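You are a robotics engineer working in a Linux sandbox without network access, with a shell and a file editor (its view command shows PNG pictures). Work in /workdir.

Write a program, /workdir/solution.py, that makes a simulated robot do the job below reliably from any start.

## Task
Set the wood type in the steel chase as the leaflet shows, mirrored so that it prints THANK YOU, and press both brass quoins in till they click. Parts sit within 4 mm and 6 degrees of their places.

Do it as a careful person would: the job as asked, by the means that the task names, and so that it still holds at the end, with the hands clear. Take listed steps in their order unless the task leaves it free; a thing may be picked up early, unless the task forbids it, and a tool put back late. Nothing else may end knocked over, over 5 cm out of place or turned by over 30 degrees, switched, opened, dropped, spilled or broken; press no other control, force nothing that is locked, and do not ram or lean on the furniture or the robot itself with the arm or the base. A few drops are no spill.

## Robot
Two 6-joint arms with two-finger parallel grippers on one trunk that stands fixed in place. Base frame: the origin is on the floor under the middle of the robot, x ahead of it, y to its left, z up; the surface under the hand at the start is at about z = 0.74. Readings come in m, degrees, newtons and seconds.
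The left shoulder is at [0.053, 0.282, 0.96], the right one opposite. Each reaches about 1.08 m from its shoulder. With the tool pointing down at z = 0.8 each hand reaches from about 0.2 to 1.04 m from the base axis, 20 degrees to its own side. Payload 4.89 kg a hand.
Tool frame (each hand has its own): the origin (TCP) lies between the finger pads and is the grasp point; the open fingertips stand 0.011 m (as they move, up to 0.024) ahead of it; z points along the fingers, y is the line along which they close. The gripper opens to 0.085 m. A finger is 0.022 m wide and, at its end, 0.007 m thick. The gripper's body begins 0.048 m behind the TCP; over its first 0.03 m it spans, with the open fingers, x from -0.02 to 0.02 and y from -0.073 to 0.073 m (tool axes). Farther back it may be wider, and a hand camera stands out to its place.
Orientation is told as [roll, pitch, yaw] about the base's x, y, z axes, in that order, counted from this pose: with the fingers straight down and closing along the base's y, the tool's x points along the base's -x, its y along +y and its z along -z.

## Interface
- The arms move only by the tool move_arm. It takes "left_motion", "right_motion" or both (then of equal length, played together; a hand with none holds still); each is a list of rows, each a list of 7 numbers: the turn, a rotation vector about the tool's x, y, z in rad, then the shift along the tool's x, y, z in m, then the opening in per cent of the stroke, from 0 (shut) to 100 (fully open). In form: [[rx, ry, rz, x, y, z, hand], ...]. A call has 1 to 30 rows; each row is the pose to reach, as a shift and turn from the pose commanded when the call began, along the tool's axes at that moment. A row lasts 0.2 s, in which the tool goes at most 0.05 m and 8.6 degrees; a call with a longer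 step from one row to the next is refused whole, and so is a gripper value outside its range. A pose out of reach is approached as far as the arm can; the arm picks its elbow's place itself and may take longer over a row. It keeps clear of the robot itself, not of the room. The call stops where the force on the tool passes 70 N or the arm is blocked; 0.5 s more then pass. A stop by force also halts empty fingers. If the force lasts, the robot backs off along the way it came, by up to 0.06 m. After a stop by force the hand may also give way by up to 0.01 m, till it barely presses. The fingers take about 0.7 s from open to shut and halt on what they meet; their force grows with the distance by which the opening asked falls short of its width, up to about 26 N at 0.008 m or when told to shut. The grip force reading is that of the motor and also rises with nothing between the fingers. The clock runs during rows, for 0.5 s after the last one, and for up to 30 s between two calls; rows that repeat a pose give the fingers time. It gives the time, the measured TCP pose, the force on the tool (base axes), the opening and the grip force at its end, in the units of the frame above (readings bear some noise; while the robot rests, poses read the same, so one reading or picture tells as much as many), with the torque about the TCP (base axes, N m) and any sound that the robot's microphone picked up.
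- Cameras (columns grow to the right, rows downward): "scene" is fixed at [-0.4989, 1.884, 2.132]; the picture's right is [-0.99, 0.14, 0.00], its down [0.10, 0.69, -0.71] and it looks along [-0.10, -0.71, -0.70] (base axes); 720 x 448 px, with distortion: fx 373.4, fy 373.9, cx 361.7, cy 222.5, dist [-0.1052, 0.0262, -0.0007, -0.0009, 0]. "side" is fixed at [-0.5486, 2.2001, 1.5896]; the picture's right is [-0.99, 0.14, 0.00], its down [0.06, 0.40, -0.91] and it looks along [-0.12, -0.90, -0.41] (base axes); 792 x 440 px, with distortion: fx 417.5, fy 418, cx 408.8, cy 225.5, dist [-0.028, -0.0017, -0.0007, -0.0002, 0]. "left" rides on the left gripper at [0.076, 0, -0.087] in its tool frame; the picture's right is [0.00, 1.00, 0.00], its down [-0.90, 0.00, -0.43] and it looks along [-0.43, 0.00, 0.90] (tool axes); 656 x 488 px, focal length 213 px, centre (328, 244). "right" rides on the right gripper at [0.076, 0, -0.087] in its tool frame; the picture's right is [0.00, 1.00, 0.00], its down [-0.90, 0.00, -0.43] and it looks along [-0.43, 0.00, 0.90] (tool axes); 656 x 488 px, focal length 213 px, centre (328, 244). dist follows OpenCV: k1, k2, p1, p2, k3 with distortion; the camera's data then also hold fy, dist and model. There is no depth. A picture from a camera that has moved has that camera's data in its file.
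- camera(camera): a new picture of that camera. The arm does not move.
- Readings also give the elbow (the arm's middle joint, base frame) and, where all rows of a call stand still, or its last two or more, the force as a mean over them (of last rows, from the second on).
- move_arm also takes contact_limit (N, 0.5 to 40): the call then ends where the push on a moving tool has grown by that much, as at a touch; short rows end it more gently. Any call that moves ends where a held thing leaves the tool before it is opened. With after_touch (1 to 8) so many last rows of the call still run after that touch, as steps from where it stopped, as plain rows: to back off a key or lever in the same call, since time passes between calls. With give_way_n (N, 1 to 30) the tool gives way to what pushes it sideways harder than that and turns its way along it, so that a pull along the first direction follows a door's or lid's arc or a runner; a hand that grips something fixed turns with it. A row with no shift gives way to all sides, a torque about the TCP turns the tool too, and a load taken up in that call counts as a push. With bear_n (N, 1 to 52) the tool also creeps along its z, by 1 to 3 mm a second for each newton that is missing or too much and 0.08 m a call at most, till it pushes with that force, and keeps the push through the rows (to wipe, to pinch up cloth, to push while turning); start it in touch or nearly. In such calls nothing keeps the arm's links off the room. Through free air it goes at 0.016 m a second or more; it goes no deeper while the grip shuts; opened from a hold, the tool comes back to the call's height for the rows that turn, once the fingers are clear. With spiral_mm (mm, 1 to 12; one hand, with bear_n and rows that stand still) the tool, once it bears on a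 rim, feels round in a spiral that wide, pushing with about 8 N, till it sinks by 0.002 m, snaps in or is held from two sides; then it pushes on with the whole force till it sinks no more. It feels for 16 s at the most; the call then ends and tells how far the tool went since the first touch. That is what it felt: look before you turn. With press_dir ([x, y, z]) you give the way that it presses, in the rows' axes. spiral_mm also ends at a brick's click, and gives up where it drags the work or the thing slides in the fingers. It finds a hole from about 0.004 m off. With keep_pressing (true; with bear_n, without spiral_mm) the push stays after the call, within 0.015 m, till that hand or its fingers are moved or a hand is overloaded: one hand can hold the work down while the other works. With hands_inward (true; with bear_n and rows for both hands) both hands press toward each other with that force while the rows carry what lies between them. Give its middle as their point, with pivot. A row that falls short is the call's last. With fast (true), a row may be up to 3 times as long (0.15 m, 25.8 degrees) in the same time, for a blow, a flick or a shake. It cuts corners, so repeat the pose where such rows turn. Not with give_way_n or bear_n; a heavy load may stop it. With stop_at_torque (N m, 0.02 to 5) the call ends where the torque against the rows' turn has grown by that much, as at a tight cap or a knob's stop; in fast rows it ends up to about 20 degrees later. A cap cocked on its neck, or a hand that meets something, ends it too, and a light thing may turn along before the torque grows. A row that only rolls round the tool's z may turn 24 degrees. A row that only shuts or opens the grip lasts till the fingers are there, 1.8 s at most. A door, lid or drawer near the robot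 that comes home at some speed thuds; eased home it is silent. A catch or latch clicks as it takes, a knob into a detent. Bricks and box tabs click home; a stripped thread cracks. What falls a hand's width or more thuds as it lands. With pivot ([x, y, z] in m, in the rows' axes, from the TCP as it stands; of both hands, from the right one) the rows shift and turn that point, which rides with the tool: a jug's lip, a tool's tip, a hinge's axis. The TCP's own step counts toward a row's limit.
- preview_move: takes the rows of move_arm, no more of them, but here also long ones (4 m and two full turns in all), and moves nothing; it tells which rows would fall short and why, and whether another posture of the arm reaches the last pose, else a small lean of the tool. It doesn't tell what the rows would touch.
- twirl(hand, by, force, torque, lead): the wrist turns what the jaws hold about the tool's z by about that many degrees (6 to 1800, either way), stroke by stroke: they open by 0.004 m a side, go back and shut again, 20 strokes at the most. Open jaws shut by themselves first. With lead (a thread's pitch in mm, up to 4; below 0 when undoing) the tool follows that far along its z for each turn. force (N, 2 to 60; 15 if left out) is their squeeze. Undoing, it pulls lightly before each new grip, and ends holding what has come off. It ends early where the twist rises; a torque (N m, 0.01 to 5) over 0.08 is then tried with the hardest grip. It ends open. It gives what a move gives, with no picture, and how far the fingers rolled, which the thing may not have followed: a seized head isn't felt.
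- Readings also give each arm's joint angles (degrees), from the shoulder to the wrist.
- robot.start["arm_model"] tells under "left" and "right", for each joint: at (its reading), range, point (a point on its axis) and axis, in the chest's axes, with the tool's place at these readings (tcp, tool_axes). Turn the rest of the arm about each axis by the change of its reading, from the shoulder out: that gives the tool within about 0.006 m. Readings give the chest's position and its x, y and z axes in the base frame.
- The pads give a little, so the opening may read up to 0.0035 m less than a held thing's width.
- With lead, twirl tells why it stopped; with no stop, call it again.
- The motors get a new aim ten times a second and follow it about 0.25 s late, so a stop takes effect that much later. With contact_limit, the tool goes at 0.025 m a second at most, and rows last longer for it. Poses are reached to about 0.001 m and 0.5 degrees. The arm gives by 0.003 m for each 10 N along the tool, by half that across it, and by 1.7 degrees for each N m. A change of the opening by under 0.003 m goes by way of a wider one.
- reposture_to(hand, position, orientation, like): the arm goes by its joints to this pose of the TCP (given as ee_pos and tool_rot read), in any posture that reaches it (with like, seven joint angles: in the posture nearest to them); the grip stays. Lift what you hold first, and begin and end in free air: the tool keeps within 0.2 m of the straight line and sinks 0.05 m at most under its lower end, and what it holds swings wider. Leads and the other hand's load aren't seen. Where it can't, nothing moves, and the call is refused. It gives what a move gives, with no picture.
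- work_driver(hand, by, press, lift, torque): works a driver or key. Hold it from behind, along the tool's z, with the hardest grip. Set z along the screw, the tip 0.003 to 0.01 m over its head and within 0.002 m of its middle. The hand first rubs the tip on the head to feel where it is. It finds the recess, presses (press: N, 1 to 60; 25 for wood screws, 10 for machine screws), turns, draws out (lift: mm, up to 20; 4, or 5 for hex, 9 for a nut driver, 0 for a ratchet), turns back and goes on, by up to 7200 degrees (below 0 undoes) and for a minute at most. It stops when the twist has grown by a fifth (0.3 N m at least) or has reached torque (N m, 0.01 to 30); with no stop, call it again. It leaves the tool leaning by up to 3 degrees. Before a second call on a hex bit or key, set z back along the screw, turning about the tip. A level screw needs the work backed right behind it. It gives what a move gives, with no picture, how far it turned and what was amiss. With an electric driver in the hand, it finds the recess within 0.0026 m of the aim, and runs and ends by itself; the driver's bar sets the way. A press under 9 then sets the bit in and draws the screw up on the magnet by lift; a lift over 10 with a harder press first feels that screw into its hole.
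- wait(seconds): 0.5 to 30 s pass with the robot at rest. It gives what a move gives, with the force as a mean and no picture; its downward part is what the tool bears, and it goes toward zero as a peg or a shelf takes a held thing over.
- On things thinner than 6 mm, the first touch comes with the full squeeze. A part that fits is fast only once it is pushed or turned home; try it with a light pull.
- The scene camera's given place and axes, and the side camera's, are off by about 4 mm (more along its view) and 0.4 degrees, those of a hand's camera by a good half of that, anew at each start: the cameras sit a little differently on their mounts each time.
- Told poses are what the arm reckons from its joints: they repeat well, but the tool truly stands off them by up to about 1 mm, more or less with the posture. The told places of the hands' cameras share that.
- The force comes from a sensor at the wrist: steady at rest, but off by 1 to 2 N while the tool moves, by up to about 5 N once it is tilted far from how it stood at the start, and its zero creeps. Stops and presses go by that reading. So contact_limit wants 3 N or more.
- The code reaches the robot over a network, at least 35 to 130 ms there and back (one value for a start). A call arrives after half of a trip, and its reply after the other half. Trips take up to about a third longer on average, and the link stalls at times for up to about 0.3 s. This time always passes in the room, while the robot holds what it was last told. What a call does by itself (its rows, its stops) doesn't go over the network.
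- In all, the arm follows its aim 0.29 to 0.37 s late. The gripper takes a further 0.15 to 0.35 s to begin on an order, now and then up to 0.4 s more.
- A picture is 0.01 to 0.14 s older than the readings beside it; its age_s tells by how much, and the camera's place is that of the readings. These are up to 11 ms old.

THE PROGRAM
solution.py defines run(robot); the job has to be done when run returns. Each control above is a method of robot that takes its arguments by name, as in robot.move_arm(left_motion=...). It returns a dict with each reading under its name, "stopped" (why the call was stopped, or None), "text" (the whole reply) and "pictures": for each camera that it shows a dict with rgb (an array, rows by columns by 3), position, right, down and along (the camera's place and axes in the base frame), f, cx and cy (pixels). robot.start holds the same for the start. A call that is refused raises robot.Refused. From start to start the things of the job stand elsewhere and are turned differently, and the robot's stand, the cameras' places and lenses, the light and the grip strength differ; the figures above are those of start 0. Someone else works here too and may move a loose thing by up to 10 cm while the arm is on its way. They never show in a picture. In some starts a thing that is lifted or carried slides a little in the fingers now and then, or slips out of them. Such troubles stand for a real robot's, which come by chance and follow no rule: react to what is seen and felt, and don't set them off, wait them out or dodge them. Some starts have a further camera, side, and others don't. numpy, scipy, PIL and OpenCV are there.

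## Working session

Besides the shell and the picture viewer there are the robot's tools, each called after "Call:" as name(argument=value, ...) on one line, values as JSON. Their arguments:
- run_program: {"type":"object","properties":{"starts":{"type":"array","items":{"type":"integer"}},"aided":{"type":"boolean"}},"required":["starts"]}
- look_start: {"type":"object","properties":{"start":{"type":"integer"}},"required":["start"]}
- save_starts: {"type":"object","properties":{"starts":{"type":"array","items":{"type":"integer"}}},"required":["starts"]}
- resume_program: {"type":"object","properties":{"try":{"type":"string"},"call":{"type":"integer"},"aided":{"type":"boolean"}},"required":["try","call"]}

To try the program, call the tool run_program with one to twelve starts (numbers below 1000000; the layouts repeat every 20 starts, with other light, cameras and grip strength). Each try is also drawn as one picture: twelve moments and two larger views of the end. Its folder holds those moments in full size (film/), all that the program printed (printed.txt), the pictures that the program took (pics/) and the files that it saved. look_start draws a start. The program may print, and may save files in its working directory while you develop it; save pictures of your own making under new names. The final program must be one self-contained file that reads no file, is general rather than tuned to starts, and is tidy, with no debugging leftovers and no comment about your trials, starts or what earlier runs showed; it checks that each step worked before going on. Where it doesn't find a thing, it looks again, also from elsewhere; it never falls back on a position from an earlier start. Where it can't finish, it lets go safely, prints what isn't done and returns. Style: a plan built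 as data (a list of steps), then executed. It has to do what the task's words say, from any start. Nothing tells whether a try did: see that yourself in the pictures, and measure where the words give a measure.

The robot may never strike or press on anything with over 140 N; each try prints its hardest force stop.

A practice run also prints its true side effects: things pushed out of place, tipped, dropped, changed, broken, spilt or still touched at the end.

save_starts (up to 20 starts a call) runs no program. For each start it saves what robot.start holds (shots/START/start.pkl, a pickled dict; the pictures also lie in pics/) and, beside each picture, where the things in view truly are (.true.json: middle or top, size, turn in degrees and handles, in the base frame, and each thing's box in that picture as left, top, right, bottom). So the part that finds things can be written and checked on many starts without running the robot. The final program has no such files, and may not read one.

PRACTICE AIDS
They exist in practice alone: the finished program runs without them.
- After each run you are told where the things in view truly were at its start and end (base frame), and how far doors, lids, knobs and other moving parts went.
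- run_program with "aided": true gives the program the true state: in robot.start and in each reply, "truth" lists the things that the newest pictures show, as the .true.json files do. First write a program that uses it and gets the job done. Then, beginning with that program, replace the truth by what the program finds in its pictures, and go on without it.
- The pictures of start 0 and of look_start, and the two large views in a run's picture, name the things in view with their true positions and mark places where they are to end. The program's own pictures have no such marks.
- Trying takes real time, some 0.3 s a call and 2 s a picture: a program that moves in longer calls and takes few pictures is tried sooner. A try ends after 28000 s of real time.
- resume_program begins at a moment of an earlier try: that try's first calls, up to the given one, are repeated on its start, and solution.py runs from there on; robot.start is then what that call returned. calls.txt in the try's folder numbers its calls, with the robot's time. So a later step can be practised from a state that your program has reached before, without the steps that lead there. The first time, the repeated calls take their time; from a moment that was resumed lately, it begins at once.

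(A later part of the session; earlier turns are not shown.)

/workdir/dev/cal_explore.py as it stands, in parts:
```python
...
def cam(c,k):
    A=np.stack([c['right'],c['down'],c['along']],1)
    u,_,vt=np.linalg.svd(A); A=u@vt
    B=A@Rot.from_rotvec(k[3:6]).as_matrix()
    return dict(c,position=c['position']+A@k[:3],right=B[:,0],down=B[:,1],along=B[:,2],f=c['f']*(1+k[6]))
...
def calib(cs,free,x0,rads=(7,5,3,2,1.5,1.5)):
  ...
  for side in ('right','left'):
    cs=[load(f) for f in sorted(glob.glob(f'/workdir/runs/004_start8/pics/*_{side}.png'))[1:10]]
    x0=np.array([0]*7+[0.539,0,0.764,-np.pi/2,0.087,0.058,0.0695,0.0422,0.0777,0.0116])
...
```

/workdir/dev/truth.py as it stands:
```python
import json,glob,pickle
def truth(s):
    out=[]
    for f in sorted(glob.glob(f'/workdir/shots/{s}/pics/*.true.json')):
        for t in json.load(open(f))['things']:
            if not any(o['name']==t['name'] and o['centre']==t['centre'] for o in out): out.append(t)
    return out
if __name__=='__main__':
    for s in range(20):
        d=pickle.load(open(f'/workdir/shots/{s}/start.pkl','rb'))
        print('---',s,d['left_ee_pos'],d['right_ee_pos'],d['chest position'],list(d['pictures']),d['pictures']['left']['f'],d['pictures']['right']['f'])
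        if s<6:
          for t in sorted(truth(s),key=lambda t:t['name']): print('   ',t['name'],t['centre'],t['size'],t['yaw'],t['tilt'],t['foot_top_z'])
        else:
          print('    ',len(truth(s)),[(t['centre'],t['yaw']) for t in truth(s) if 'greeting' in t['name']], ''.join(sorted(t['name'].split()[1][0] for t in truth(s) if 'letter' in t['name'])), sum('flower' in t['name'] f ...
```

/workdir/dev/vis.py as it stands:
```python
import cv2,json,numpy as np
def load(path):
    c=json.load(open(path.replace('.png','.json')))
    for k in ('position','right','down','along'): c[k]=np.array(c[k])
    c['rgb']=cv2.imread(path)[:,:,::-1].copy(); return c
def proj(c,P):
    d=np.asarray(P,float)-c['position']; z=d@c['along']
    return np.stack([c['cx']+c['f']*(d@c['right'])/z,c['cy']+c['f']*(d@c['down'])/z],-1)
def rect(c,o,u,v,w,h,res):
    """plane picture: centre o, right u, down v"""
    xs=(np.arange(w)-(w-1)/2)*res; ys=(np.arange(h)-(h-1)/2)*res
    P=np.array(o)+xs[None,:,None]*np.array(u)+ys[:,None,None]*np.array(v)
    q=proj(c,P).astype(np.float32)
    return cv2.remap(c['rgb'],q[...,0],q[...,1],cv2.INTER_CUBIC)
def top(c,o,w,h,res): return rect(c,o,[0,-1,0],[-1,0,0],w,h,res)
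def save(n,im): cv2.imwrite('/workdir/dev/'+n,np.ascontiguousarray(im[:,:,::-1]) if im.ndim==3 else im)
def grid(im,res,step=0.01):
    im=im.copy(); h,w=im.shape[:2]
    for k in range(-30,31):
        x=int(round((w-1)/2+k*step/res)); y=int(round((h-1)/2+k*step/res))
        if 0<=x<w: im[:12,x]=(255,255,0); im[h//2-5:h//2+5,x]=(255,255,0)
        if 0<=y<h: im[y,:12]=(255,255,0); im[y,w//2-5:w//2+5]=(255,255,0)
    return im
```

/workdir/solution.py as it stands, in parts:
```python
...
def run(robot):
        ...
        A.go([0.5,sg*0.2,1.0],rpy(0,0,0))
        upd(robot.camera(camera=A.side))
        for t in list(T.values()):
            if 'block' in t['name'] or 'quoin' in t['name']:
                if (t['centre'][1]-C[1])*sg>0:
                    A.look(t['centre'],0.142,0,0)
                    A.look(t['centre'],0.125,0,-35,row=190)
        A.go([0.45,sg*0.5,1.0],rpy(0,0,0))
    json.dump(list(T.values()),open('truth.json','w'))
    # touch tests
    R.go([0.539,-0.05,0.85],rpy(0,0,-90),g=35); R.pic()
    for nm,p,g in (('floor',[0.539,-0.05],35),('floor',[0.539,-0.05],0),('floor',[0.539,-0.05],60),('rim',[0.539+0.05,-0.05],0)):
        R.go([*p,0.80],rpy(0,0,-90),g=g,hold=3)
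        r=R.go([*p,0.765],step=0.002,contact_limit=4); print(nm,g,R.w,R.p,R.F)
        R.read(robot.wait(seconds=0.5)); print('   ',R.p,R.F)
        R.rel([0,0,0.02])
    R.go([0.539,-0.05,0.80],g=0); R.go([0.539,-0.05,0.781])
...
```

Call:
run_program(starts=[7], aided=true)

```text
start 7: the program ran to its end; ended at 169 s after 134 calls; force stops 0; side effects: none; picture: runs/005_start7/film.png
truly, at the start (base frame, m): spacing bar middle [0.697, -0.045, 0.758], turned -87.0 degrees; letter t block middle [0.626, -0.167, 0.761], turned -24.0 degrees; letter h block middle [0.651, -0.225, 0.761], turned 84.0 degrees; letter a block middle [0.632, 0.209, 0.761], turned -177.0 degrees; letter n block middle [0.624, 0.158, 0.761], turned -19.0 degrees; letter k block middle [0.368, 0.0, 0.752], turned -94.0 degrees; flower type block middle [0.352, -0.264, 0.752], turned -126.0 degrees; letter y block middle [0.716, 0.06, 0.761], turned 93.0 degrees; letter o block middle [0.382, -0.068, 0.752], turned 153.0 degrees; letter u block middle [0.414, -0.167, 0.752], turned 99.0 degrees; flower type block middle [0.454, -0.251, 0.761], turned -89.0 degrees; brass quoin middle [0.478, 0.059, 0.759], turned -83.0 degrees; brass quoin middle [0.719, 0.145, 0.759], turned 31.0 degrees; letter l block middle [0.579, 0.175, 0.761], turned -85.0 degrees; letter e block middle [0.659, -0.275, 0.761], turned 86.0 degrees; steel chase middle [0.539, -0.05, 0.756], turned -90.0 degrees
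truly, at the end (base frame, m): spacing bar middle [0.697, -0.045, 0.758], turned -87.0 degrees; letter t block middle [0.626, -0.167, 0.761], turned -24.0 degrees; letter h block middle [0.651, -0.225, 0.761], turned 84.0 degrees; letter a block middle [0.632, 0.209, 0.761], turned -177.0 degrees; letter n block middle [0.624, 0.158, 0.761], turned -19.0 degrees; letter k block middle [0.368, 0.0, 0.752], turned -94.0 degrees; flower type block middle [0.352, -0.264, 0.752], turned -126.0 degrees; letter y block middle [0.716, 0.06, 0.761], turned 93.0 degrees; letter o block middle [0.382, -0.068, 0.752], turned 153.0 degrees; letter u block middle [0.414, -0.167, 0.752], turned 99.0 degrees; flower type block middle [0.454, -0.251, 0.761], turned -89.0 degrees; brass quoin middle [0.478, 0.059, 0.759], turned -83.0 degrees; brass quoin middle [0.719, 0.145, 0.759], turned 31.0 degrees; steel chase middle [0.539, -0.058, 0.756], turned -90.0 degrees; greeting work board middle [0.599, -0.05, 0.755], turned -90.0 degrees; letter e block middle [0.659, -0.275, 0.761], turned 86.0 degrees
<class 'list'>
stopped stopped in row 14 (right hand): the force on the tool changed by as much as was asked; the commanded pose now lies on the row's line, as far along as the tool got
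floor 35 0.03 [ 0.5392 -0.0505  0.7776] [ 0.  -0.3  0.8]
    [ 0.5393 -0.0505  0.7777] [ 0.4  0.  -0.3]
stopped stopped in row 14 (right hand): the force on the tool changed by as much as was asked; the commanded pose now lies on the row's line, as far along as the tool got
floor 0 0.0 [ 0.5394 -0.0496  0.778 ] [0.4 0.2 0.6]
    [ 0.5394 -0.0496  0.778 ] [0.4 0.2 0. ]
stopped stopped in row 16 (right hand): the force on the tool changed by as much as was asked; the commanded pose now lies on the row's line, as far along as the tool got
floor 60 0.0517 [ 0.5392 -0.0499  0.7748] [0.4 0.3 0.8]
    [ 0.5392 -0.0499  0.7748] [1.  0.4 0.8]
stopped stopped in row 9 (right hand): the force on the tool changed by as much as was asked; the commanded pose now lies on the row's line, as far along as the tool got
rim 0 0.0 [ 0.5889 -0.0499  0.7879] [0.4 0.4 0.4]
    [ 0.5889 -0.05    0.7879] [0.3 0.3 0.3]
t: 167.8
left_ee_pos: [0.4502, 0.4997, 1.0007]
left_tool_rot: [0.3, 0.2, 0.0]
left_contact_force: [0.0, 0.1, 0.3]
left_ft_torque: [-0.01, 0.03, 0.0]
left_gripper_width: 0.0851
left_grasp_force: 0.0
left_joint angles: [-31.0, -12.7, 0.0, 122.3, 109.6, 90.3, -30.9]
left_elbow: [-0.017, 0.366, 1.375]
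right_ee_pos: [0.5386, -0.1231, 0.7812]
right_tool_rot: [-0.1, 0.4, -89.9]
right_contact_force: [1.5, 5.5, 0.2]
right_ft_torque: [0.0, 0.11, 0.0]
right_gripper_width: 0.0
right_grasp_force: 31.0
right_joint angles: [17.8, 28.9, 0.0, 113.2, 142.1, 89.6, 107.7]
right_elbow: [0.2529, -0.3499, 1.332]
right joints allow a turn about the tool's z of: [60.0, -280.0]
chest position: [-0.0, 0.0, 0.96]
chest axes: [[1.0, 0.0, 0.0], [0.0, 1.0, -0.0001], [0.0, 0.0001, 1.0]]
[{'name': 'steel chase', 'centre': [0.539, -0.058, 0.756], 'size': [0.174, 0.116, 0.015], 'yaw': -90.0, 'tilt': 0, 'foot_top_z': [0.749, 0.764]}]
```

```bash
cd /workdir; cat > dev/glyphs_explore.py <<'E'
from cal_explore import *
np.set_printoptions(precision=2,suppress=True,linewidth=200)
D='/workdir/runs/005_start7/'
T=json.load(open(D+'truth.json'))
tiles=[];tiles2=[]
for side,sg in (('right',-1),('left',1)):
    fs=sorted(glob.glob(D+f'pics/*_{side}.png'))[1:]
    cs=[load(f) for f in fs]
    x0=np.array([0]*7+[0.539,-0.05,0.764,-np.pi/2,0.0868,0.0577,0.0696,0.0422,0.0777,0.0116])
    x,r=calib(cs[7:12],[0,1,2,3,4,5,7,8,10],x0)
    use=[cs[i] for i in (1,3,4,5,6,7,8,9,10,11)]
    x,r=calib(use,[0,1,2,3,4,5,7,8,9,10],x,(3,2,1.5,1.5)); print(side,x*1000,np.array([np.median(abs(a)) for a in r if len(a)]))
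    np.save(f'/workdir/dev/k7_{side}.npy',x)
    for c in use:
        y,r=calib([c],[7,8,9,10],x,(2,1.5,1.5)); print('   ',(y-x)[7:11]*1000,np.median(abs(r[0])).round(2),len(r[0]))
    i=13
    for t in T:
        if ('block' in t['name'] or 'quoin' in t['name']) and (t['centre'][1]+0.05)*sg>0:
            c=cam(cs[i],x); c2=cam(cs[i+1],x); i+=2
            a=np.radians(t['yaw']); u=np.array([np.cos(a),np.sin(a),0]); v=np.array([np.sin(a),-np.cos(a),0])
            o=np.array(t['centre']); o[2]=t['foot_top_z'][1]
            im=rect(c,o,u,v,240,240,0.00016); cv2.putText(im,t['name'][:8],(2,12),0,0.5,(255,255,0)); tiles.append(im)
            tiles2.append(cv2.resize(c2['rgb'][150:230,288:368],None,fx=3,fy=3,interpolation=cv2.INTER_CUBIC))
while len(tiles)%5: tiles.append(tiles[0]*0); tiles2.append(tiles[0]*0)
save('a.png',np.vstack([np.hstack(tiles[i:i+5]) for i in range(0,len(tiles),5)]))
save('b.png',np.vstack([np.hstack(tiles2[i:i+5]) for i in range(0,len(tiles),5)]))
E
cd dev; python3 glyphs_explore.py
```

```text
right [   -0.4      1.28     4.45     2.46    -6.72     0.93     0.     538.62   -50.45   762.74 -1569.62    86.8     57.7     69.6     42.2     77.7     11.6 ] [0.42 0.71 0.2  0.21 0.67 0.17 0.27 0.24 0.37 0.24]
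    [ 0.01 -0.64  1.03 -2.22] 0.11 58
    [ -794.03   -67.38 -1877.79   -11.07] nan 0
    [-0.    0.16 -0.42  0.55] 0.15 141
    [-0.   -0.14 -0.38  0.68] 0.09 56
    [-0.07 -0.5   1.07 -1.82] 0.31 88
    [ 0.05  0.11 -0.05  0.43] 0.13 150
    [-0.1   0.1   0.18 -3.06] 0.25 151
    [ 0.04 -0.2  -0.49 -0.78] 0.14 152
    [ 0.11 -0.1  -0.08  0.05] 0.33 152
    [-0.09  0.05 -0.32 -0.25] 0.18 141
left [   -0.96    -0.08    -1.71    -6.68     5.04    -1.9      0.     539.3    -50.22   763.04 -1567.09    86.8     57.7     69.6     42.2     77.7     11.6 ] [0.43 0.48 0.41 0.27 0.5  0.28 0.24 0.22 0.48 0.42]
    [ 0.59  0.68  0.82 -3.01] 0.21 61
    [-236754.09 -359075.3  -581975.06    1200.17] nan 0
    [-0.2  -0.52 -0.59  0.24] 0.19 134
    [-0.01 -0.26  0.59 -0.26] 0.11 60
    [-1.14 -0.25  0.77 -4.06] 0.19 84
    [ 0.06  0.37 -0.14 -0.58] 0.18 152
    [-0.01 -0.05 -0.01 -0.1 ] 0.24 152
    [ 0.03 -0.15 -0.52 -1.23] 0.16 147
    [ 0.16  0.26 -0.33  1.05] 0.35 152
    [ 0.05  0.31 -0.61  2.86] 0.29 145
numpy/_core/fromnumeric.py:3860: RuntimeWarning: Mean of empty slice.
  return _methods._mean(a, axis=axis, dtype=dtype,
numpy/_core/_methods.py:144: RuntimeWarning: invalid value encountered in scalar divide
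  ret = ret.dtype.type(ret / rcount)
```

View /workdir/dev/a.png

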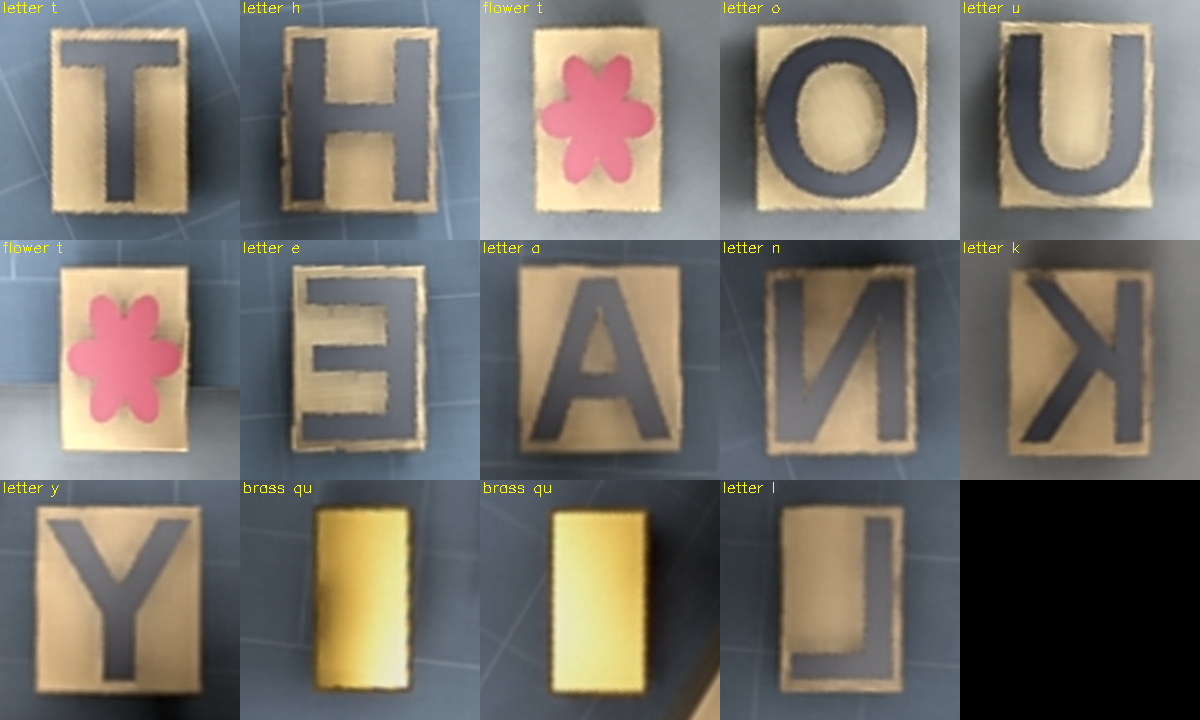

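View /workdir/dev/b.png

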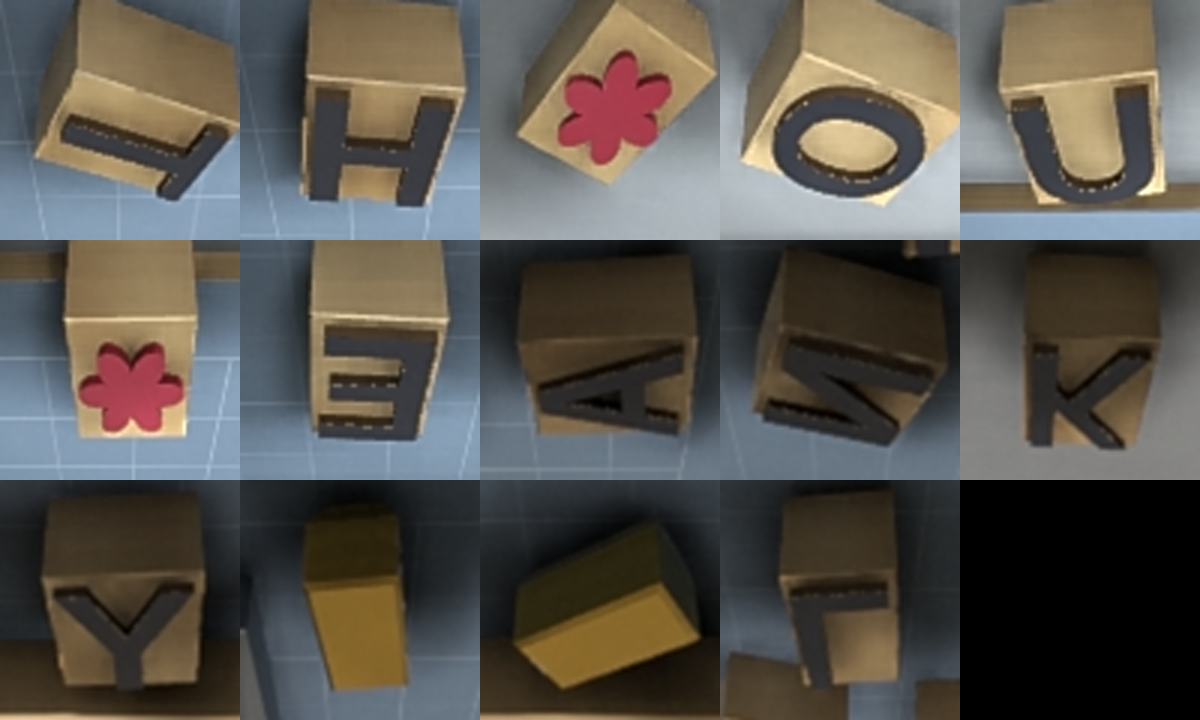

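```bash
cd /workdir/dev; cat > warm_explore.py <<'E'
from vis import *
import pickle
from truth import truth
tiles=[]
for s in range(20):
    d=pickle.load(open(f'/workdir/shots/{s}/start.pkl','rb')); T=truth(s)
    cy=[t['centre'][1]-0.225 for t in T if t['name']=='letter l block']+[t['centre'][1]+0.225 for t in T if t['name']=='letter e block']; cy=cy[0]
    for side in ('left','right'):
        c=d['pictures'][side]
        im=top(c,[0.55,cy,0.752],440,230,0.002).astype(np.float32)
        w=np.log((im[...,0]+8)/(im[...,2]+8))
        tab=np.concatenate([w[190:215,30:410].ravel(),w[40:160,20:50].ravel(),w[40:160,390:420].ravel()]); tv=np.concatenate([im[190:215,30:410,1].ravel(),im[40:160,20:50,1].ravel(),im[40:160,390:420,1].ravel()])
        tab=tab[tv>30]; bd=w[30:160,90:350][im[30:160,90:350,1]>20]
        m=np.median(tab)
        print(s,side,np.percentile(tab,[5,50,90]).round(2),'board',(np.percentile(bd,[10,50,70])-m).round(2),'lum',np.percentile(tv[tv>30],[50,99]))
        if side=='left' and s%2==0 or side=='right' and s%2==1:
            ww=np.log((c['rgb'][...,0]+8.)/(c['rgb'][...,2]+8.))-m
            v=cv2.applyColorMap(np.clip((ww+0.4)/1.2*255,0,255).astype(np.uint8),cv2.COLORMAP_JET)[:290,:,::-1]
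            if s<8: tiles.append(np.hstack([c['rgb'][:290],v]))
save('a.png',np.vstack(tiles[1:6]))
E
python3 warm_explore.py; python3 - <<'E'
import sys; sys.path.insert(0,'/workdir/dev')
from truth import truth
import numpy as np, cv2
from scipy.spatial import distance
for s in range(20):
    T=[t for t in truth(s) if 'greeting' not in t['name']]
    def pts(t):
        a=np.radians(t['yaw']); R=np.array([[np.cos(a),-np.sin(a)],[np.sin(a),np.cos(a)]]); w,h=t['size'][0]/2,t['size'][1]/2
        u=np.linspace(-1,1,60); P=np.concatenate([np.c_[u*w,u*0+h],np.c_[u*w,u*0-h],np.c_[u*0+w,u*h],np.c_[u*0-w,u*h]])
        return P@R.T+t['centre'][:2]
    g=sorted((round(distance.cdist(pts(a),pts(b)).min()*1000),a['name'][:8],b['name'][:8]) for i,a in enumerate(T) for b in T[:i])
    print(s,g[:3],'maxx',round(max(pts(t)[:,0].max() for t in T),3))
E
```

```text
0 left [-0.    0.01  0.02] board [-0.23 -0.21 -0.14] lum [184. 232.]
0 right [0.03 0.05 0.06] board [-0.22 -0.21 -0.19] lum [147. 160.]
1 left [0.01 0.03 0.05] board [-0.23 -0.22 -0.19] lum [138. 161.]
1 right [-0.08 -0.06 -0.04] board [-0.24 -0.21 -0.19] lum [159. 193.]
2 left [0.05 0.07 0.09] board [-0.22 -0.21 -0.2 ] lum [149. 180.]
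2 right [0.06 0.08 0.11] board [-0.23 -0.21 -0.2 ] lum [150. 200.]
3 left [-0.01  0.02  0.05] board [-0.23 -0.19 -0.12] lum [166. 191.]
3 right [-0.05 -0.04 -0.02] board [-0.21 -0.19 -0.08] lum [189. 241.]
4 left [0.02 0.03 0.04] board [-0.22 -0.2  -0.18] lum [193. 220.]
4 right [0.07 0.08 0.09] board [-0.22 -0.2  -0.05] lum [168. 187.]
5 left [-0.03 -0.01  0.02] board [-0.21 -0.2  -0.15] lum [207. 232.]
5 right [0.04 0.06 0.09] board [-0.22 -0.2  -0.06] lum [181. 228.]
6 left [-0.03 -0.01  0.01] board [-0.24 -0.21 -0.19] lum [151.   183.12]
6 right [-0.06 -0.03 -0.01] board [-0.24 -0.21 -0.19] lum [165. 210.]
7 left [0.   0.01 0.05] board [-0.23 -0.21 -0.15] lum [147. 188.]
7 right [-0.08 -0.06 -0.04] board [-0.23 -0.22 -0.19] lum [147. 200.]
8 left [0.06 0.09 0.14] board [-0.22 -0.2  -0.18] lum [168. 187.]
8 right [0.02 0.04 0.07] board [-0.24 -0.22 -0.2 ] lum [100. 166.]
9 left [-0.05 -0.03 -0.01] board [-0.23 -0.21 -0.19] lum [143. 164.]
9 right [-0.04 -0.02 -0.01] board [-0.23 -0.21 -0.19] lum [149. 167.]
10 left [0.04 0.06 0.08] board [-0.23 -0.2  -0.06] lum [115. 137.]
10 right [0.09 0.12 0.13] board [-0.26 -0.24 -0.08] lum [102. 111.]
11 left [0.12 0.14 0.14] board [-0.21 -0.2  -0.18] lum [159. 194.]
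11 right [0.1  0.11 0.12] board [-0.21 -0.2  -0.14] lum [160. 170.]
12 left [0.05 0.06 0.07] board [-0.22 -0.2  -0.04] lum [208. 227.]
12 right [0.09 0.11 0.13] board [-0.22 -0.2  -0.15] lum [173. 209.]
13 left [0.08 0.1  0.13] board [-0.23 -0.21 -0.14] lum [140. 158.]
13 right [0.06 0.08 0.11] board [-0.23 -0.21 -0.16] lum [133. 164.]
14 left [-0.01  0.01  0.02] board [-0.23 -0.21 -0.19] lum [154. 178.]
14 right [0.03 0.04 0.06] board [-0.22 -0.2  -0.19] lum [161. 197.]
15 left [0.09 0.11 0.13] board [-0.23 -0.21 -0.18] lum [144. 174.]
15 right [0.11 0.12 0.14] board [-0.21 -0.2  -0.12] lum [166.   219.41]
16 left [0.07 0.09 0.1 ] board [-0.23 -0.21 -0.18] lum [136. 163.]
16 right [0.1  0.12 0.14] board [-0.23 -0.21 -0.16] lum [143. 184.]
17 left [0.07 0.08 0.09] board [-0.21 -0.2  -0.18] lum [186. 209.]
17 right [0.05 0.07 0.09] board [-0.23 -0.22 -0.21] lum [144. 189.]
18 left [-0.19 -0.17 -0.15] board [-0.24 -0.22 -0.2 ] lum [161. 205.]
18 right [-0.07 -0.06 -0.04] board [-0.24 -0.21 -0.2 ] lum [158. 186.]
19 left [-0.01  0.01  0.02] board [-0.22 -0.21 -0.14] lum [166. 185.]
19 right [0.02 0.04 0.06] board [-0.22 -0.2  -0.15] lum [146. 173.]
0 [(23, 'letter y', 'spacing '), (27, 'letter e', 'letter t'), (28, 'letter u', 'spacing ')] maxx 0.738
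1 [(18, 'steel ch', 'brass qu'), (20, 'flower t', 'flower t'), (20, 'letter n', 'letter a')] maxx 0.727
2 [(29, 'flower t', 'letter o'), (31, 'letter l', 'letter y'), (38, 'steel ch', 'letter o')] maxx 0.741
3 [(15, 'letter l', 'letter y'), (23, 'letter l', 'letter k'), (23, 'steel ch', 'letter n')] maxx 0.712
4 [(14, 'letter n', 'spacing '), (15, 'steel ch', 'letter a'), (18, 'letter u', 'letter h')] maxx 0.741
5 [(13, 'steel ch', 'letter t'), (16, 'steel ch', 'flower t'), (18, 'letter u', 'spacing ')] maxx 0.737
6 [(0, 'letter u', 'letter a'), (12, 'steel ch', 'flower t'), (17, 'brass qu', 'flower t')] maxx 0.736
7 [(13, 'letter y', 'spacing '), (14, 'steel ch', 'brass qu'), (17, 'letter n', 'letter a')] maxx 0.734
8 [(17, 'steel ch', 'letter a'), (21, 'brass qu', 'letter h'), (21, 'brass qu', 'spacing ')] maxx 0.736
9 [(25, 'letter u', 'flower t'), (31, 'letter y', 'letter k'), (33, 'letter u', 'letter h')] maxx 0.73
10 [(16, 'letter u', 'letter o'), (23, 'letter o', 'spacing '), (28, 'flower t', 'letter t')] maxx 0.734
11 [(13, 'flower t', 'letter h'), (17, 'flower t', 'spacing '), (21, 'steel ch', 'letter n')] maxx 0.731
12 [(30, 'brass qu', 'spacing '), (32, 'brass qu', 'letter y'), (41, 'letter t', 'spacing ')] maxx 0.726
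13 [(14, 'letter o', 'flower t'), (20, 'letter l', 'letter k'), (21, 'brass qu', 'letter o')] maxx 0.718
14 [(15, 'brass qu', 'letter u'), (18, 'brass qu', 'letter o'), (18, 'steel ch', 'brass qu')] maxx 0.735
15 [(13, 'letter t', 'spacing '), (16, 'letter l', 'letter y'), (30, 'letter l', 'brass qu')] maxx 0.731
16 [(15, 'flower t', 'spacing '), (22, 'flower t', 'letter o'), (27, 'letter t', 'spacing ')] maxx 0.728
17 [(19, 'brass qu', 'flower t'), (30, 'letter y', 'spacing '), (39, 'letter k', 'spacing ')] maxx 0.74
18 [(13, 'steel ch', 'brass qu'), (15, 'flower t', 'letter u'), (15, 'steel ch', 'letter t')] maxx 0.738
19 [(16, 'brass qu', 'letter o'), (19, 'steel ch', 'letter t'), (24, 'letter u', 'letter t')] maxx 0.738
```

View /workdir/dev/a.png

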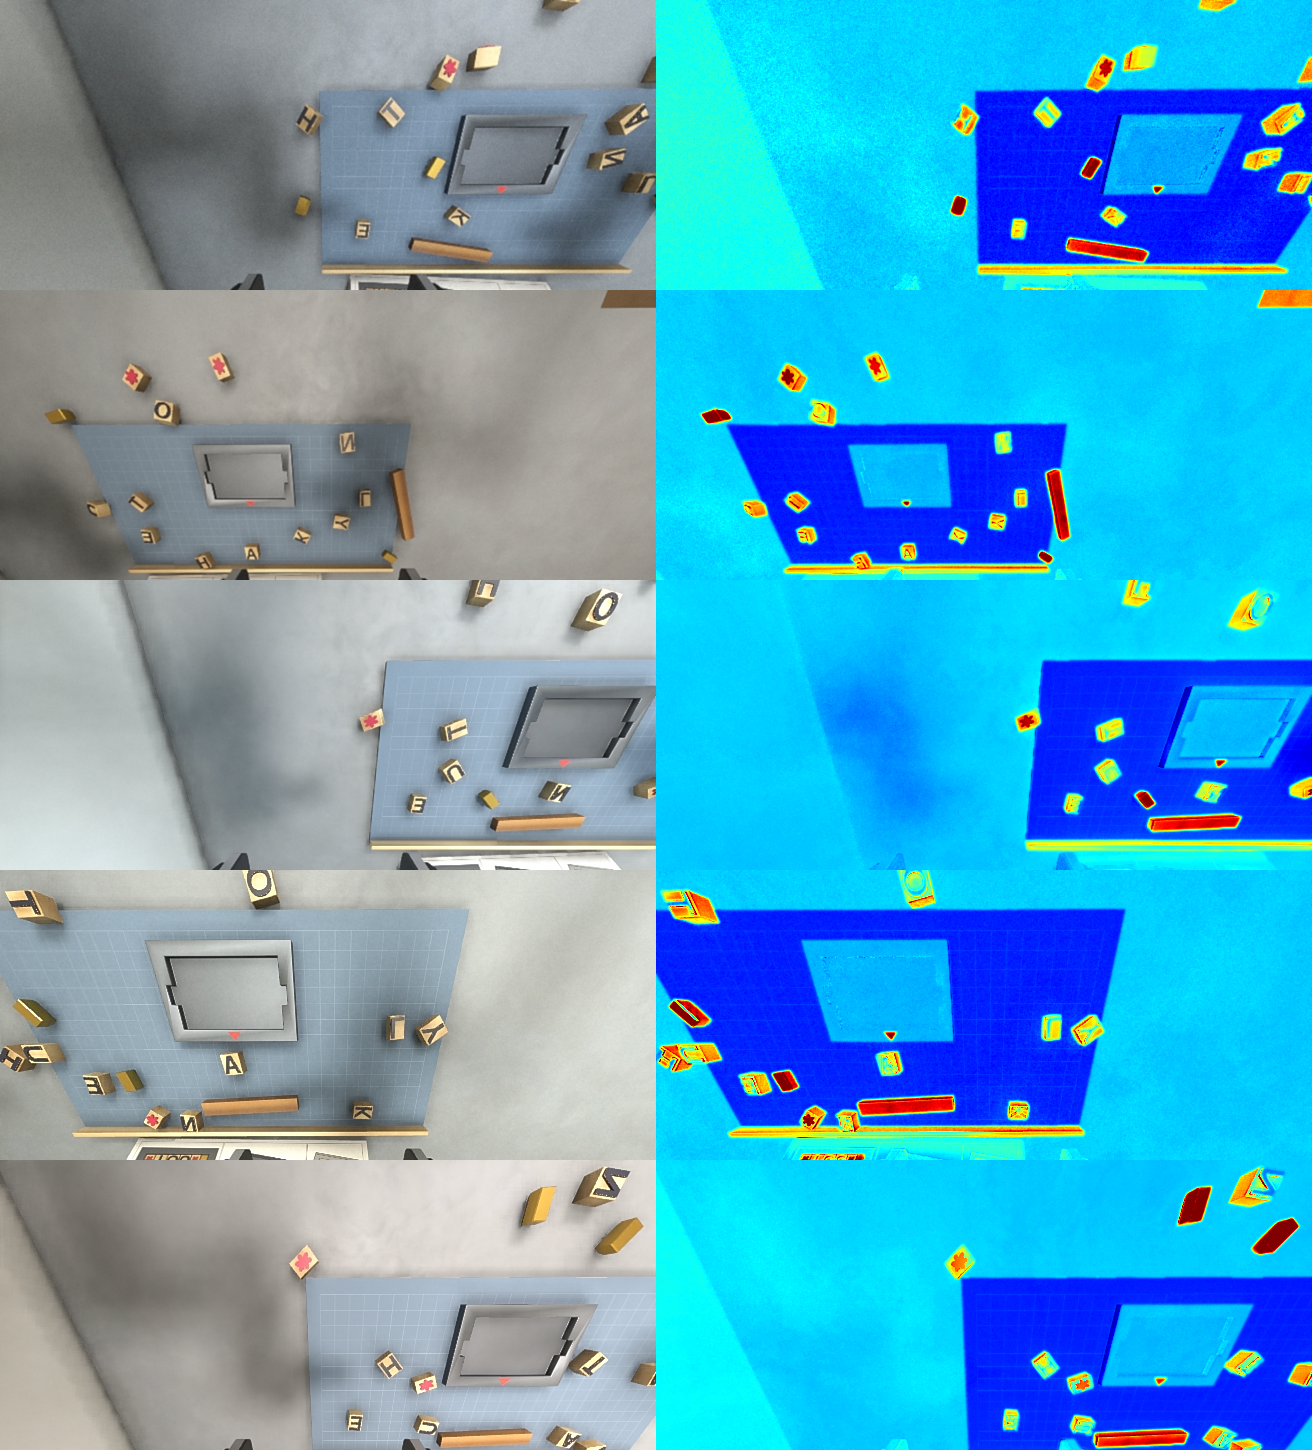

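```bash
mkdir -p /workdir/src; cd /workdir/src; cat > 10_geometry.py <<'E'
"""Sets THANK YOU in wood type, mirrored, in the steel chase and locks it with both quoins.

All seeing is done with the hand cameras. They are calibrated on the chase, and every
part is then found by fitting its 3-D model to the pictures. PLAN, at the end of the
file, lists the leaflet's steps; run() works through it.

Poses are 4 x 4 matrices in the base frame; lengths are in metres unless marked MM.
"""
import itertools
from collections import namedtuple
from functools import cached_property

import cv2
import numpy as np
from scipy.optimize import least_squares
from scipy.spatial.transform import Rotation

MM = 1e-3
DEG = np.pi / 180
X, Y, Z = np.eye(3)


class Failed(Exception):
    """A step cannot be finished."""


# ---------------------------------------------------------------- geometry

def norm(v):
    return float(np.linalg.norm(v))


def unit(v):
    return v / np.maximum(np.linalg.norm(v, axis=-1, keepdims=True), 1e-12)


def turn(vector):
    """Rotation matrix of a rotation vector."""
    return cv2.Rodrigues(np.asarray(vector, float))[0]


def turn_vector(matrix):
    return Rotation.from_matrix(matrix[:3, :3]).as_rotvec()


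def turn_onto(a, b):
    """Rotation vector of the shortest turn that takes direction a onto direction b."""
    axis = np.cross(a, b)
    return unit(axis) * np.arctan2(norm(axis), a @ b)


def pose(place=(0, 0, 0), axes=np.eye(3)):
    matrix = np.eye(4)
    matrix[:3, :3], matrix[:3, 3] = axes, place
    return matrix


def inverse(matrix):
    return pose(-matrix[:3, :3].T @ matrix[:3, 3], matrix[:3, :3].T)


def apply(matrix, points):
    return np.asarray(points) @ matrix[:3, :3].T + matrix[:3, 3]


def shifted(matrix, shift):
    return pose(matrix[:3, 3] + shift, matrix[:3, :3])


def heading(matrix):
    return np.arctan2(matrix[1, 0], matrix[0, 0])


def angle_between(a, b):
    return norm(turn_vector(a[:3, :3] @ b[:3, :3].T))


CORNERS = np.array(list(itertools.product((-1, 1), repeat=3)), float)
CUBE_TURNS = [m for m in Rotation.create_group("O").as_matrix().round()]


def box(xs, ys, zs):
    """A box as (pose, half size) from its limits in mm."""
    low, high = np.sort(np.array([xs, ys, zs], float) * MM).T
    return pose((low + high) / 2), (high - low) / 2


def placed(matrix, boxes):
    return [(matrix @ frame, half) for frame, half in boxes]


class Solids:
    """A set of boxes, for tests of clearance and of sight."""

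    def __init__(self, boxes):
        self.centres = np.array([frame[:3, 3] for frame, _ in boxes]).reshape(-1, 3)
        self.axes = np.array([frame[:3, :3] for frame, _ in boxes]).reshape(-1, 3, 3)
        self.halves = np.array([half for _, half in boxes]).reshape(-1, 1, 3)

    def local(self, points):
        return (points[None] - self.centres[:, None]) @ self.axes

    def distance(self, points):
        """Signed distance of each point from the nearest box."""
        beyond = np.abs(self.local(points)) - self.halves
        outside = np.linalg.norm(np.maximum(beyond, 0), axis=2)
        return (outside + np.minimum(beyond.max(2), 0)).min(0, initial=1.0)

    def hide(self, points, eye):
        """Whether a box stands between the eye and each point."""
        start = self.local(points + 2 * MM * unit(eye - points))
        ray = self.local(eye[None]) - start
        ray[np.abs(ray) < 1e-9] = 1e-9
        a, b = (-self.halves - start) / ray, (self.halves - start) / ray
        enter, leave = np.minimum(a, b).max(2), np.maximum(a, b).min(2)
        return ((enter < leave) & (leave > 0) & (enter < 1)).any(0)


def boxes_near(boxes, point, radius):
    return [(frame, half) for frame, half in boxes
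            if norm(np.maximum(np.abs((point - frame[:3, 3]) @ frame[:3, :3]) - half, 0)) < radius]
E
cat > 30_arm.py <<'E'


# ---------------------------------------------------------------- arms

TOOL_DOWN = np.diag([-1.0, 1.0, -1.0])
CAMERA_IN_TOOL = pose([0.076, 0, -0.087], np.column_stack(
    [Y, unit(np.array([-0.902, 0, -0.431])), unit(np.array([-0.431, 0, 0.902]))]))
FULL_OPENING = 85 * MM
FINGER_HALF_WIDTH = 11 * MM
ROW_SHIFT, ROW_TURN = 45 * MM, 8 * DEG


def tool_axes(yaw=0.0, pitch=0.0):
    """Fingers down, pitched about their closing line, then turned about the vertical."""
    return turn(yaw * Z) @ turn(pitch * Y) @ TOOL_DOWN


def fingertip(opening):
    """How far the fingertips stand ahead of the TCP; they swing on a 57.5 mm link."""
    return np.sqrt(57.5 ** 2 - (opening / MM / 2 - 5.7) ** 2) * MM - 33 * MM


def finger_boxes(opening, inner=None):
    """Both fingers in the tool frame; with inner, the room that they sweep in shutting to it."""
    inner = opening if inner is None else inner
    near, far, tip = inner / 2 / MM, opening / 2 / MM, fingertip(inner) / MM
    return [part for s in (-1, 1) for part in (
        box((-11, 11), (s * near, s * (far + 7.5)), (tip - 20, tip)),
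        box((-14, 14), (s * near, s * (far + 16)), (tip - 40, tip - 19)),
        box((-20, 20), (s * max(near - 8, 0), s * (far + 31)), (-62, tip - 39)))]


PALM = box((-20, 20), (-73, 73), (-78, -48))
HAND_BACK = [box((-38, 38), (-38, 38), (-200, -78)), box((56, 100), (-20, 20), (-112, -70)),
             box((-62, -38), (-25, 25), (-120, -72))]


class Arm:
    """One arm: its readings, its kinematic model, its moves and its camera."""

    def __init__(self, robot, side):
        self.robot, self.side = robot, side
        self.sign = 1 if side == "left" else -1
        model = robot.start["arm_model"][side]
        chest = pose(robot.start["chest position"], np.array(robot.start["chest axes"]).T)
        self.real = [i for i, axis in enumerate(model["axis"]) if norm(axis) > 0.5]
        self.rest = np.radians(model["at"])[self.real]
        self.limits = np.radians(model["range"])[self.real]
        self.joint_points = apply(chest, np.array(model["point"])[self.real])
        self.joint_axes = unit(np.array(model["axis"])[self.real] @ chest[:3, :3].T)
        self.rest_tool = chest @ pose(model["tcp"], np.array(model["tool_axes"]).T)
        self.mount = np.eye(4)
        self.grey = np.zeros(2)
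        self.asked_opening = FULL_OPENING
        self.sounds = []
        self.read(robot.start)

    def read(self, reply):
        angles = Rotation.from_euler("xyz", reply[self.side + "_tool_rot"], degrees=True)
        self.tool = pose(reply[self.side + "_ee_pos"], angles.as_matrix() @ TOOL_DOWN)
        self.joints = np.radians(reply[self.side + "_joint angles"])[self.real]
        self.force = np.array(reply[self.side + "_contact_force"])
        self.opening = reply[self.side + "_gripper_width"]
        self.stopped = reply["stopped"]
        self.text = reply["text"]

    # -- kinematics

    def forward(self, joints):
        """Tool pose, joint points and joint axes at these joint angles."""
        chain, points, axes = np.eye(4), [], []
        for point, axis, angle in zip(self.joint_points, self.joint_axes, joints - self.rest):
            points.append(apply(chain, point))
            axes.append(chain[:3, :3] @ axis)
            rotation = turn(axis * angle)
            chain = chain @ pose(point - rotation @ point, rotation)
        return chain @ self.rest_tool, np.array(points), np.array(axes)

    @staticmethod
    def lean_and_yaw(tool):
        lean = turn_onto(-Z, tool[:3, 2])
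        return lean, heading(turn(-lean) @ tool[:3, :3] @ TOOL_DOWN)

    def solve(self, target):
        """Joint angles for a tool pose in the arm's usual posture, or None."""
        joints = self.rest.copy()
        yaw = self.lean_and_yaw(target)[1] - self.lean_and_yaw(self.rest_tool)[1]
        joints[-1] += yaw * self.joint_axes[-1][2]
        for _ in range(30):
            tool, points, axes = self.forward(joints)
            error = np.r_[target[:3, 3] - tool[:3, 3], turn_vector(target @ inverse(tool))]
            if norm(error) < 1e-3:
                joints[-1] = (joints[-1] + np.pi) % (2 * np.pi) - np.pi
                margin = np.radians([8, 8, 18, 8, 8, 7])
                inside = (joints > self.limits[:, 0] + margin) & (joints < self.limits[:, 1] - margin)
                return joints if inside.all() and np.sin(joints[4]) > 0.35 else None
            jacobian = np.hstack([np.cross(axes, tool[:3, 3] - points), axes]).T
            step = np.linalg.solve(jacobian.T @ jacobian + 1e-4 * np.eye(6), jacobian.T @ error)
            joints += step * min(1, 0.5 / norm(step))
        return None

    def unwound_yaw(self, tool, joints):
        """The tool's yaw, counted on past half a turn as the wrist is wound."""
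        yaw = self.lean_and_yaw(tool)[1]
        rough = joints[0] * self.joint_axes[0][2] + joints[-1] * self.joint_axes[-1][2]
        return yaw + 2 * np.pi * np.round((rough - yaw) / (2 * np.pi))

    # -- moves

    def play(self, poses, opening=None, **options):
        """Moves through tool poses, one to a row."""
        if opening is not None:
            self.asked_opening = min(opening, FULL_OPENING)
        back = inverse(self.tool)
        grip = 100 * self.asked_opening / FULL_OPENING
        rows = [[*turn_vector(back @ p), *(back @ p)[:3, 3], grip] for p in poses]
        self.read(self.robot.move_arm(**{self.side + "_motion": np.array(rows).tolist()}, **options))
        return not self.stopped

    def line(self, target, step=ROW_SHIFT, opening=None, **options):
        """A straight move of the TCP, with a small turn at most. False if it was stopped."""
        shift = target[:3, 3] - self.tool[:3, 3]
        rotation = turn_vector(target @ inverse(self.tool))
        count = int(min(28, max(norm(shift) / step, norm(rotation) / ROW_TURN)) + 1)
        poses = [pose(self.tool[:3, 3] + k * shift, turn(k * rotation) @ self.tool[:3, :3])
                 for k in np.arange(1, count + 1) / count]
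        return self.play(poses, opening, **options)

    def sweep(self, target, opening=None):
        """A move of any length that turns the wrist the way its stops allow."""
        joints = self.solve(target)
        if joints is None:
            raise Failed(f"the {self.side} hand cannot reach {target[:3, 3].round(3)}")
        goal = np.r_[target[:3, 3], self.lean_and_yaw(target)[0], self.unwound_yaw(target, joints)]
        for _ in range(4):
            now = np.r_[self.tool[:3, 3], self.lean_and_yaw(self.tool)[0],
                        self.unwound_yaw(self.tool, self.joints)]
            change = goal - now
            count = int(max(norm(change[:3]) / ROW_SHIFT, (norm(change[3:6]) + abs(change[6])) / ROW_TURN)) + 1
            way = [now + change * k / count for k in range(1, min(count, 21) + 1)]
            if not self.play([pose(w[:3], turn(w[3:6]) @ tool_axes(w[6])) for w in way], opening):
                return False
            if len(way) == count:
                return True
        return False

    def set_opening(self, opening):
        self.play([self.tool] * 2, opening)

    def look(self):
        reply = self.robot.camera(camera=self.side)
        return View(reply["pictures"][self.side], self)

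    def aimed_at(self, point, distance, yaw=0.0, pitch=0.0, row=145):
        """The tool pose at which the camera shows the point in this row of its middle column."""
        axes = tool_axes(yaw, pitch)
        ray = axes @ CAMERA_IN_TOOL[:3, :3] @ unit(np.array([0, (row - 244) / 213, 1]))
        return pose(point - distance * ray - axes @ CAMERA_IN_TOOL[:3, 3], axes)
E
cd /workdir; cat src/10_geometry.py src/30_arm.py > solution.py; cat >> solution.py <<'E'
import pickle
def View(p,a): return p
def run(robot):
    arms=[Arm(robot,s) for s in ('left','right')]
    cy=[t['centre'][1]-0.225 for t in robot.start['truth'] if t['name']=='letter l block']+[t['centre'][1]+0.225 for t in robot.start['truth'] if t['name']=='letter e block']; cy=cy[0]
    C=np.array([0.539,cy,0.763])
    park=lambda A: A.sweep(pose([0.45,A.sign*0.5,1.0],tool_axes()))
    park(arms[1])
    for A in arms:
        for x,y in ((0.39,0.3),(0.53,0.3),(0.67,0.3),(0.67,0.1),(0.53,0.1),(0.39,0.1)):
            A.sweep(A.aimed_at(np.array([x,cy+A.sign*y,0.763]),0.22)); A.look()
        s=-A.sign
        for dy,d,yaw,pitch in ((0,0.2,0,-20),(0,0.14,0,0),(0,0.2,0,25),(-0.1,0.2,0,0),(0,0.2,80,20),(0,0.2,-80,20)):
            A.sweep(A.aimed_at(C+A.sign*dy*Y,d,s*yaw*DEG,pitch*DEG)); A.look()
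        if A.sign<0 and robot.start['left_ee_pos'][0]<0.545:
            T=pose([0.56,cy,0.83],tool_axes(-90*DEG)); A.sweep(T)
            for k in range(12):
                if k%3==0: T=shifted(T,np.array([0.0004,-0.0015,-0.01]))
                A.line(T); print(k,((A.tool-T)[:3,3]/MM).round(2),(turn_vector(A.tool@inverse(T))/DEG).round(2))
            A.line(shifted(T,0.1*Z))
        park(A)
E
```

```text
(no output)
```

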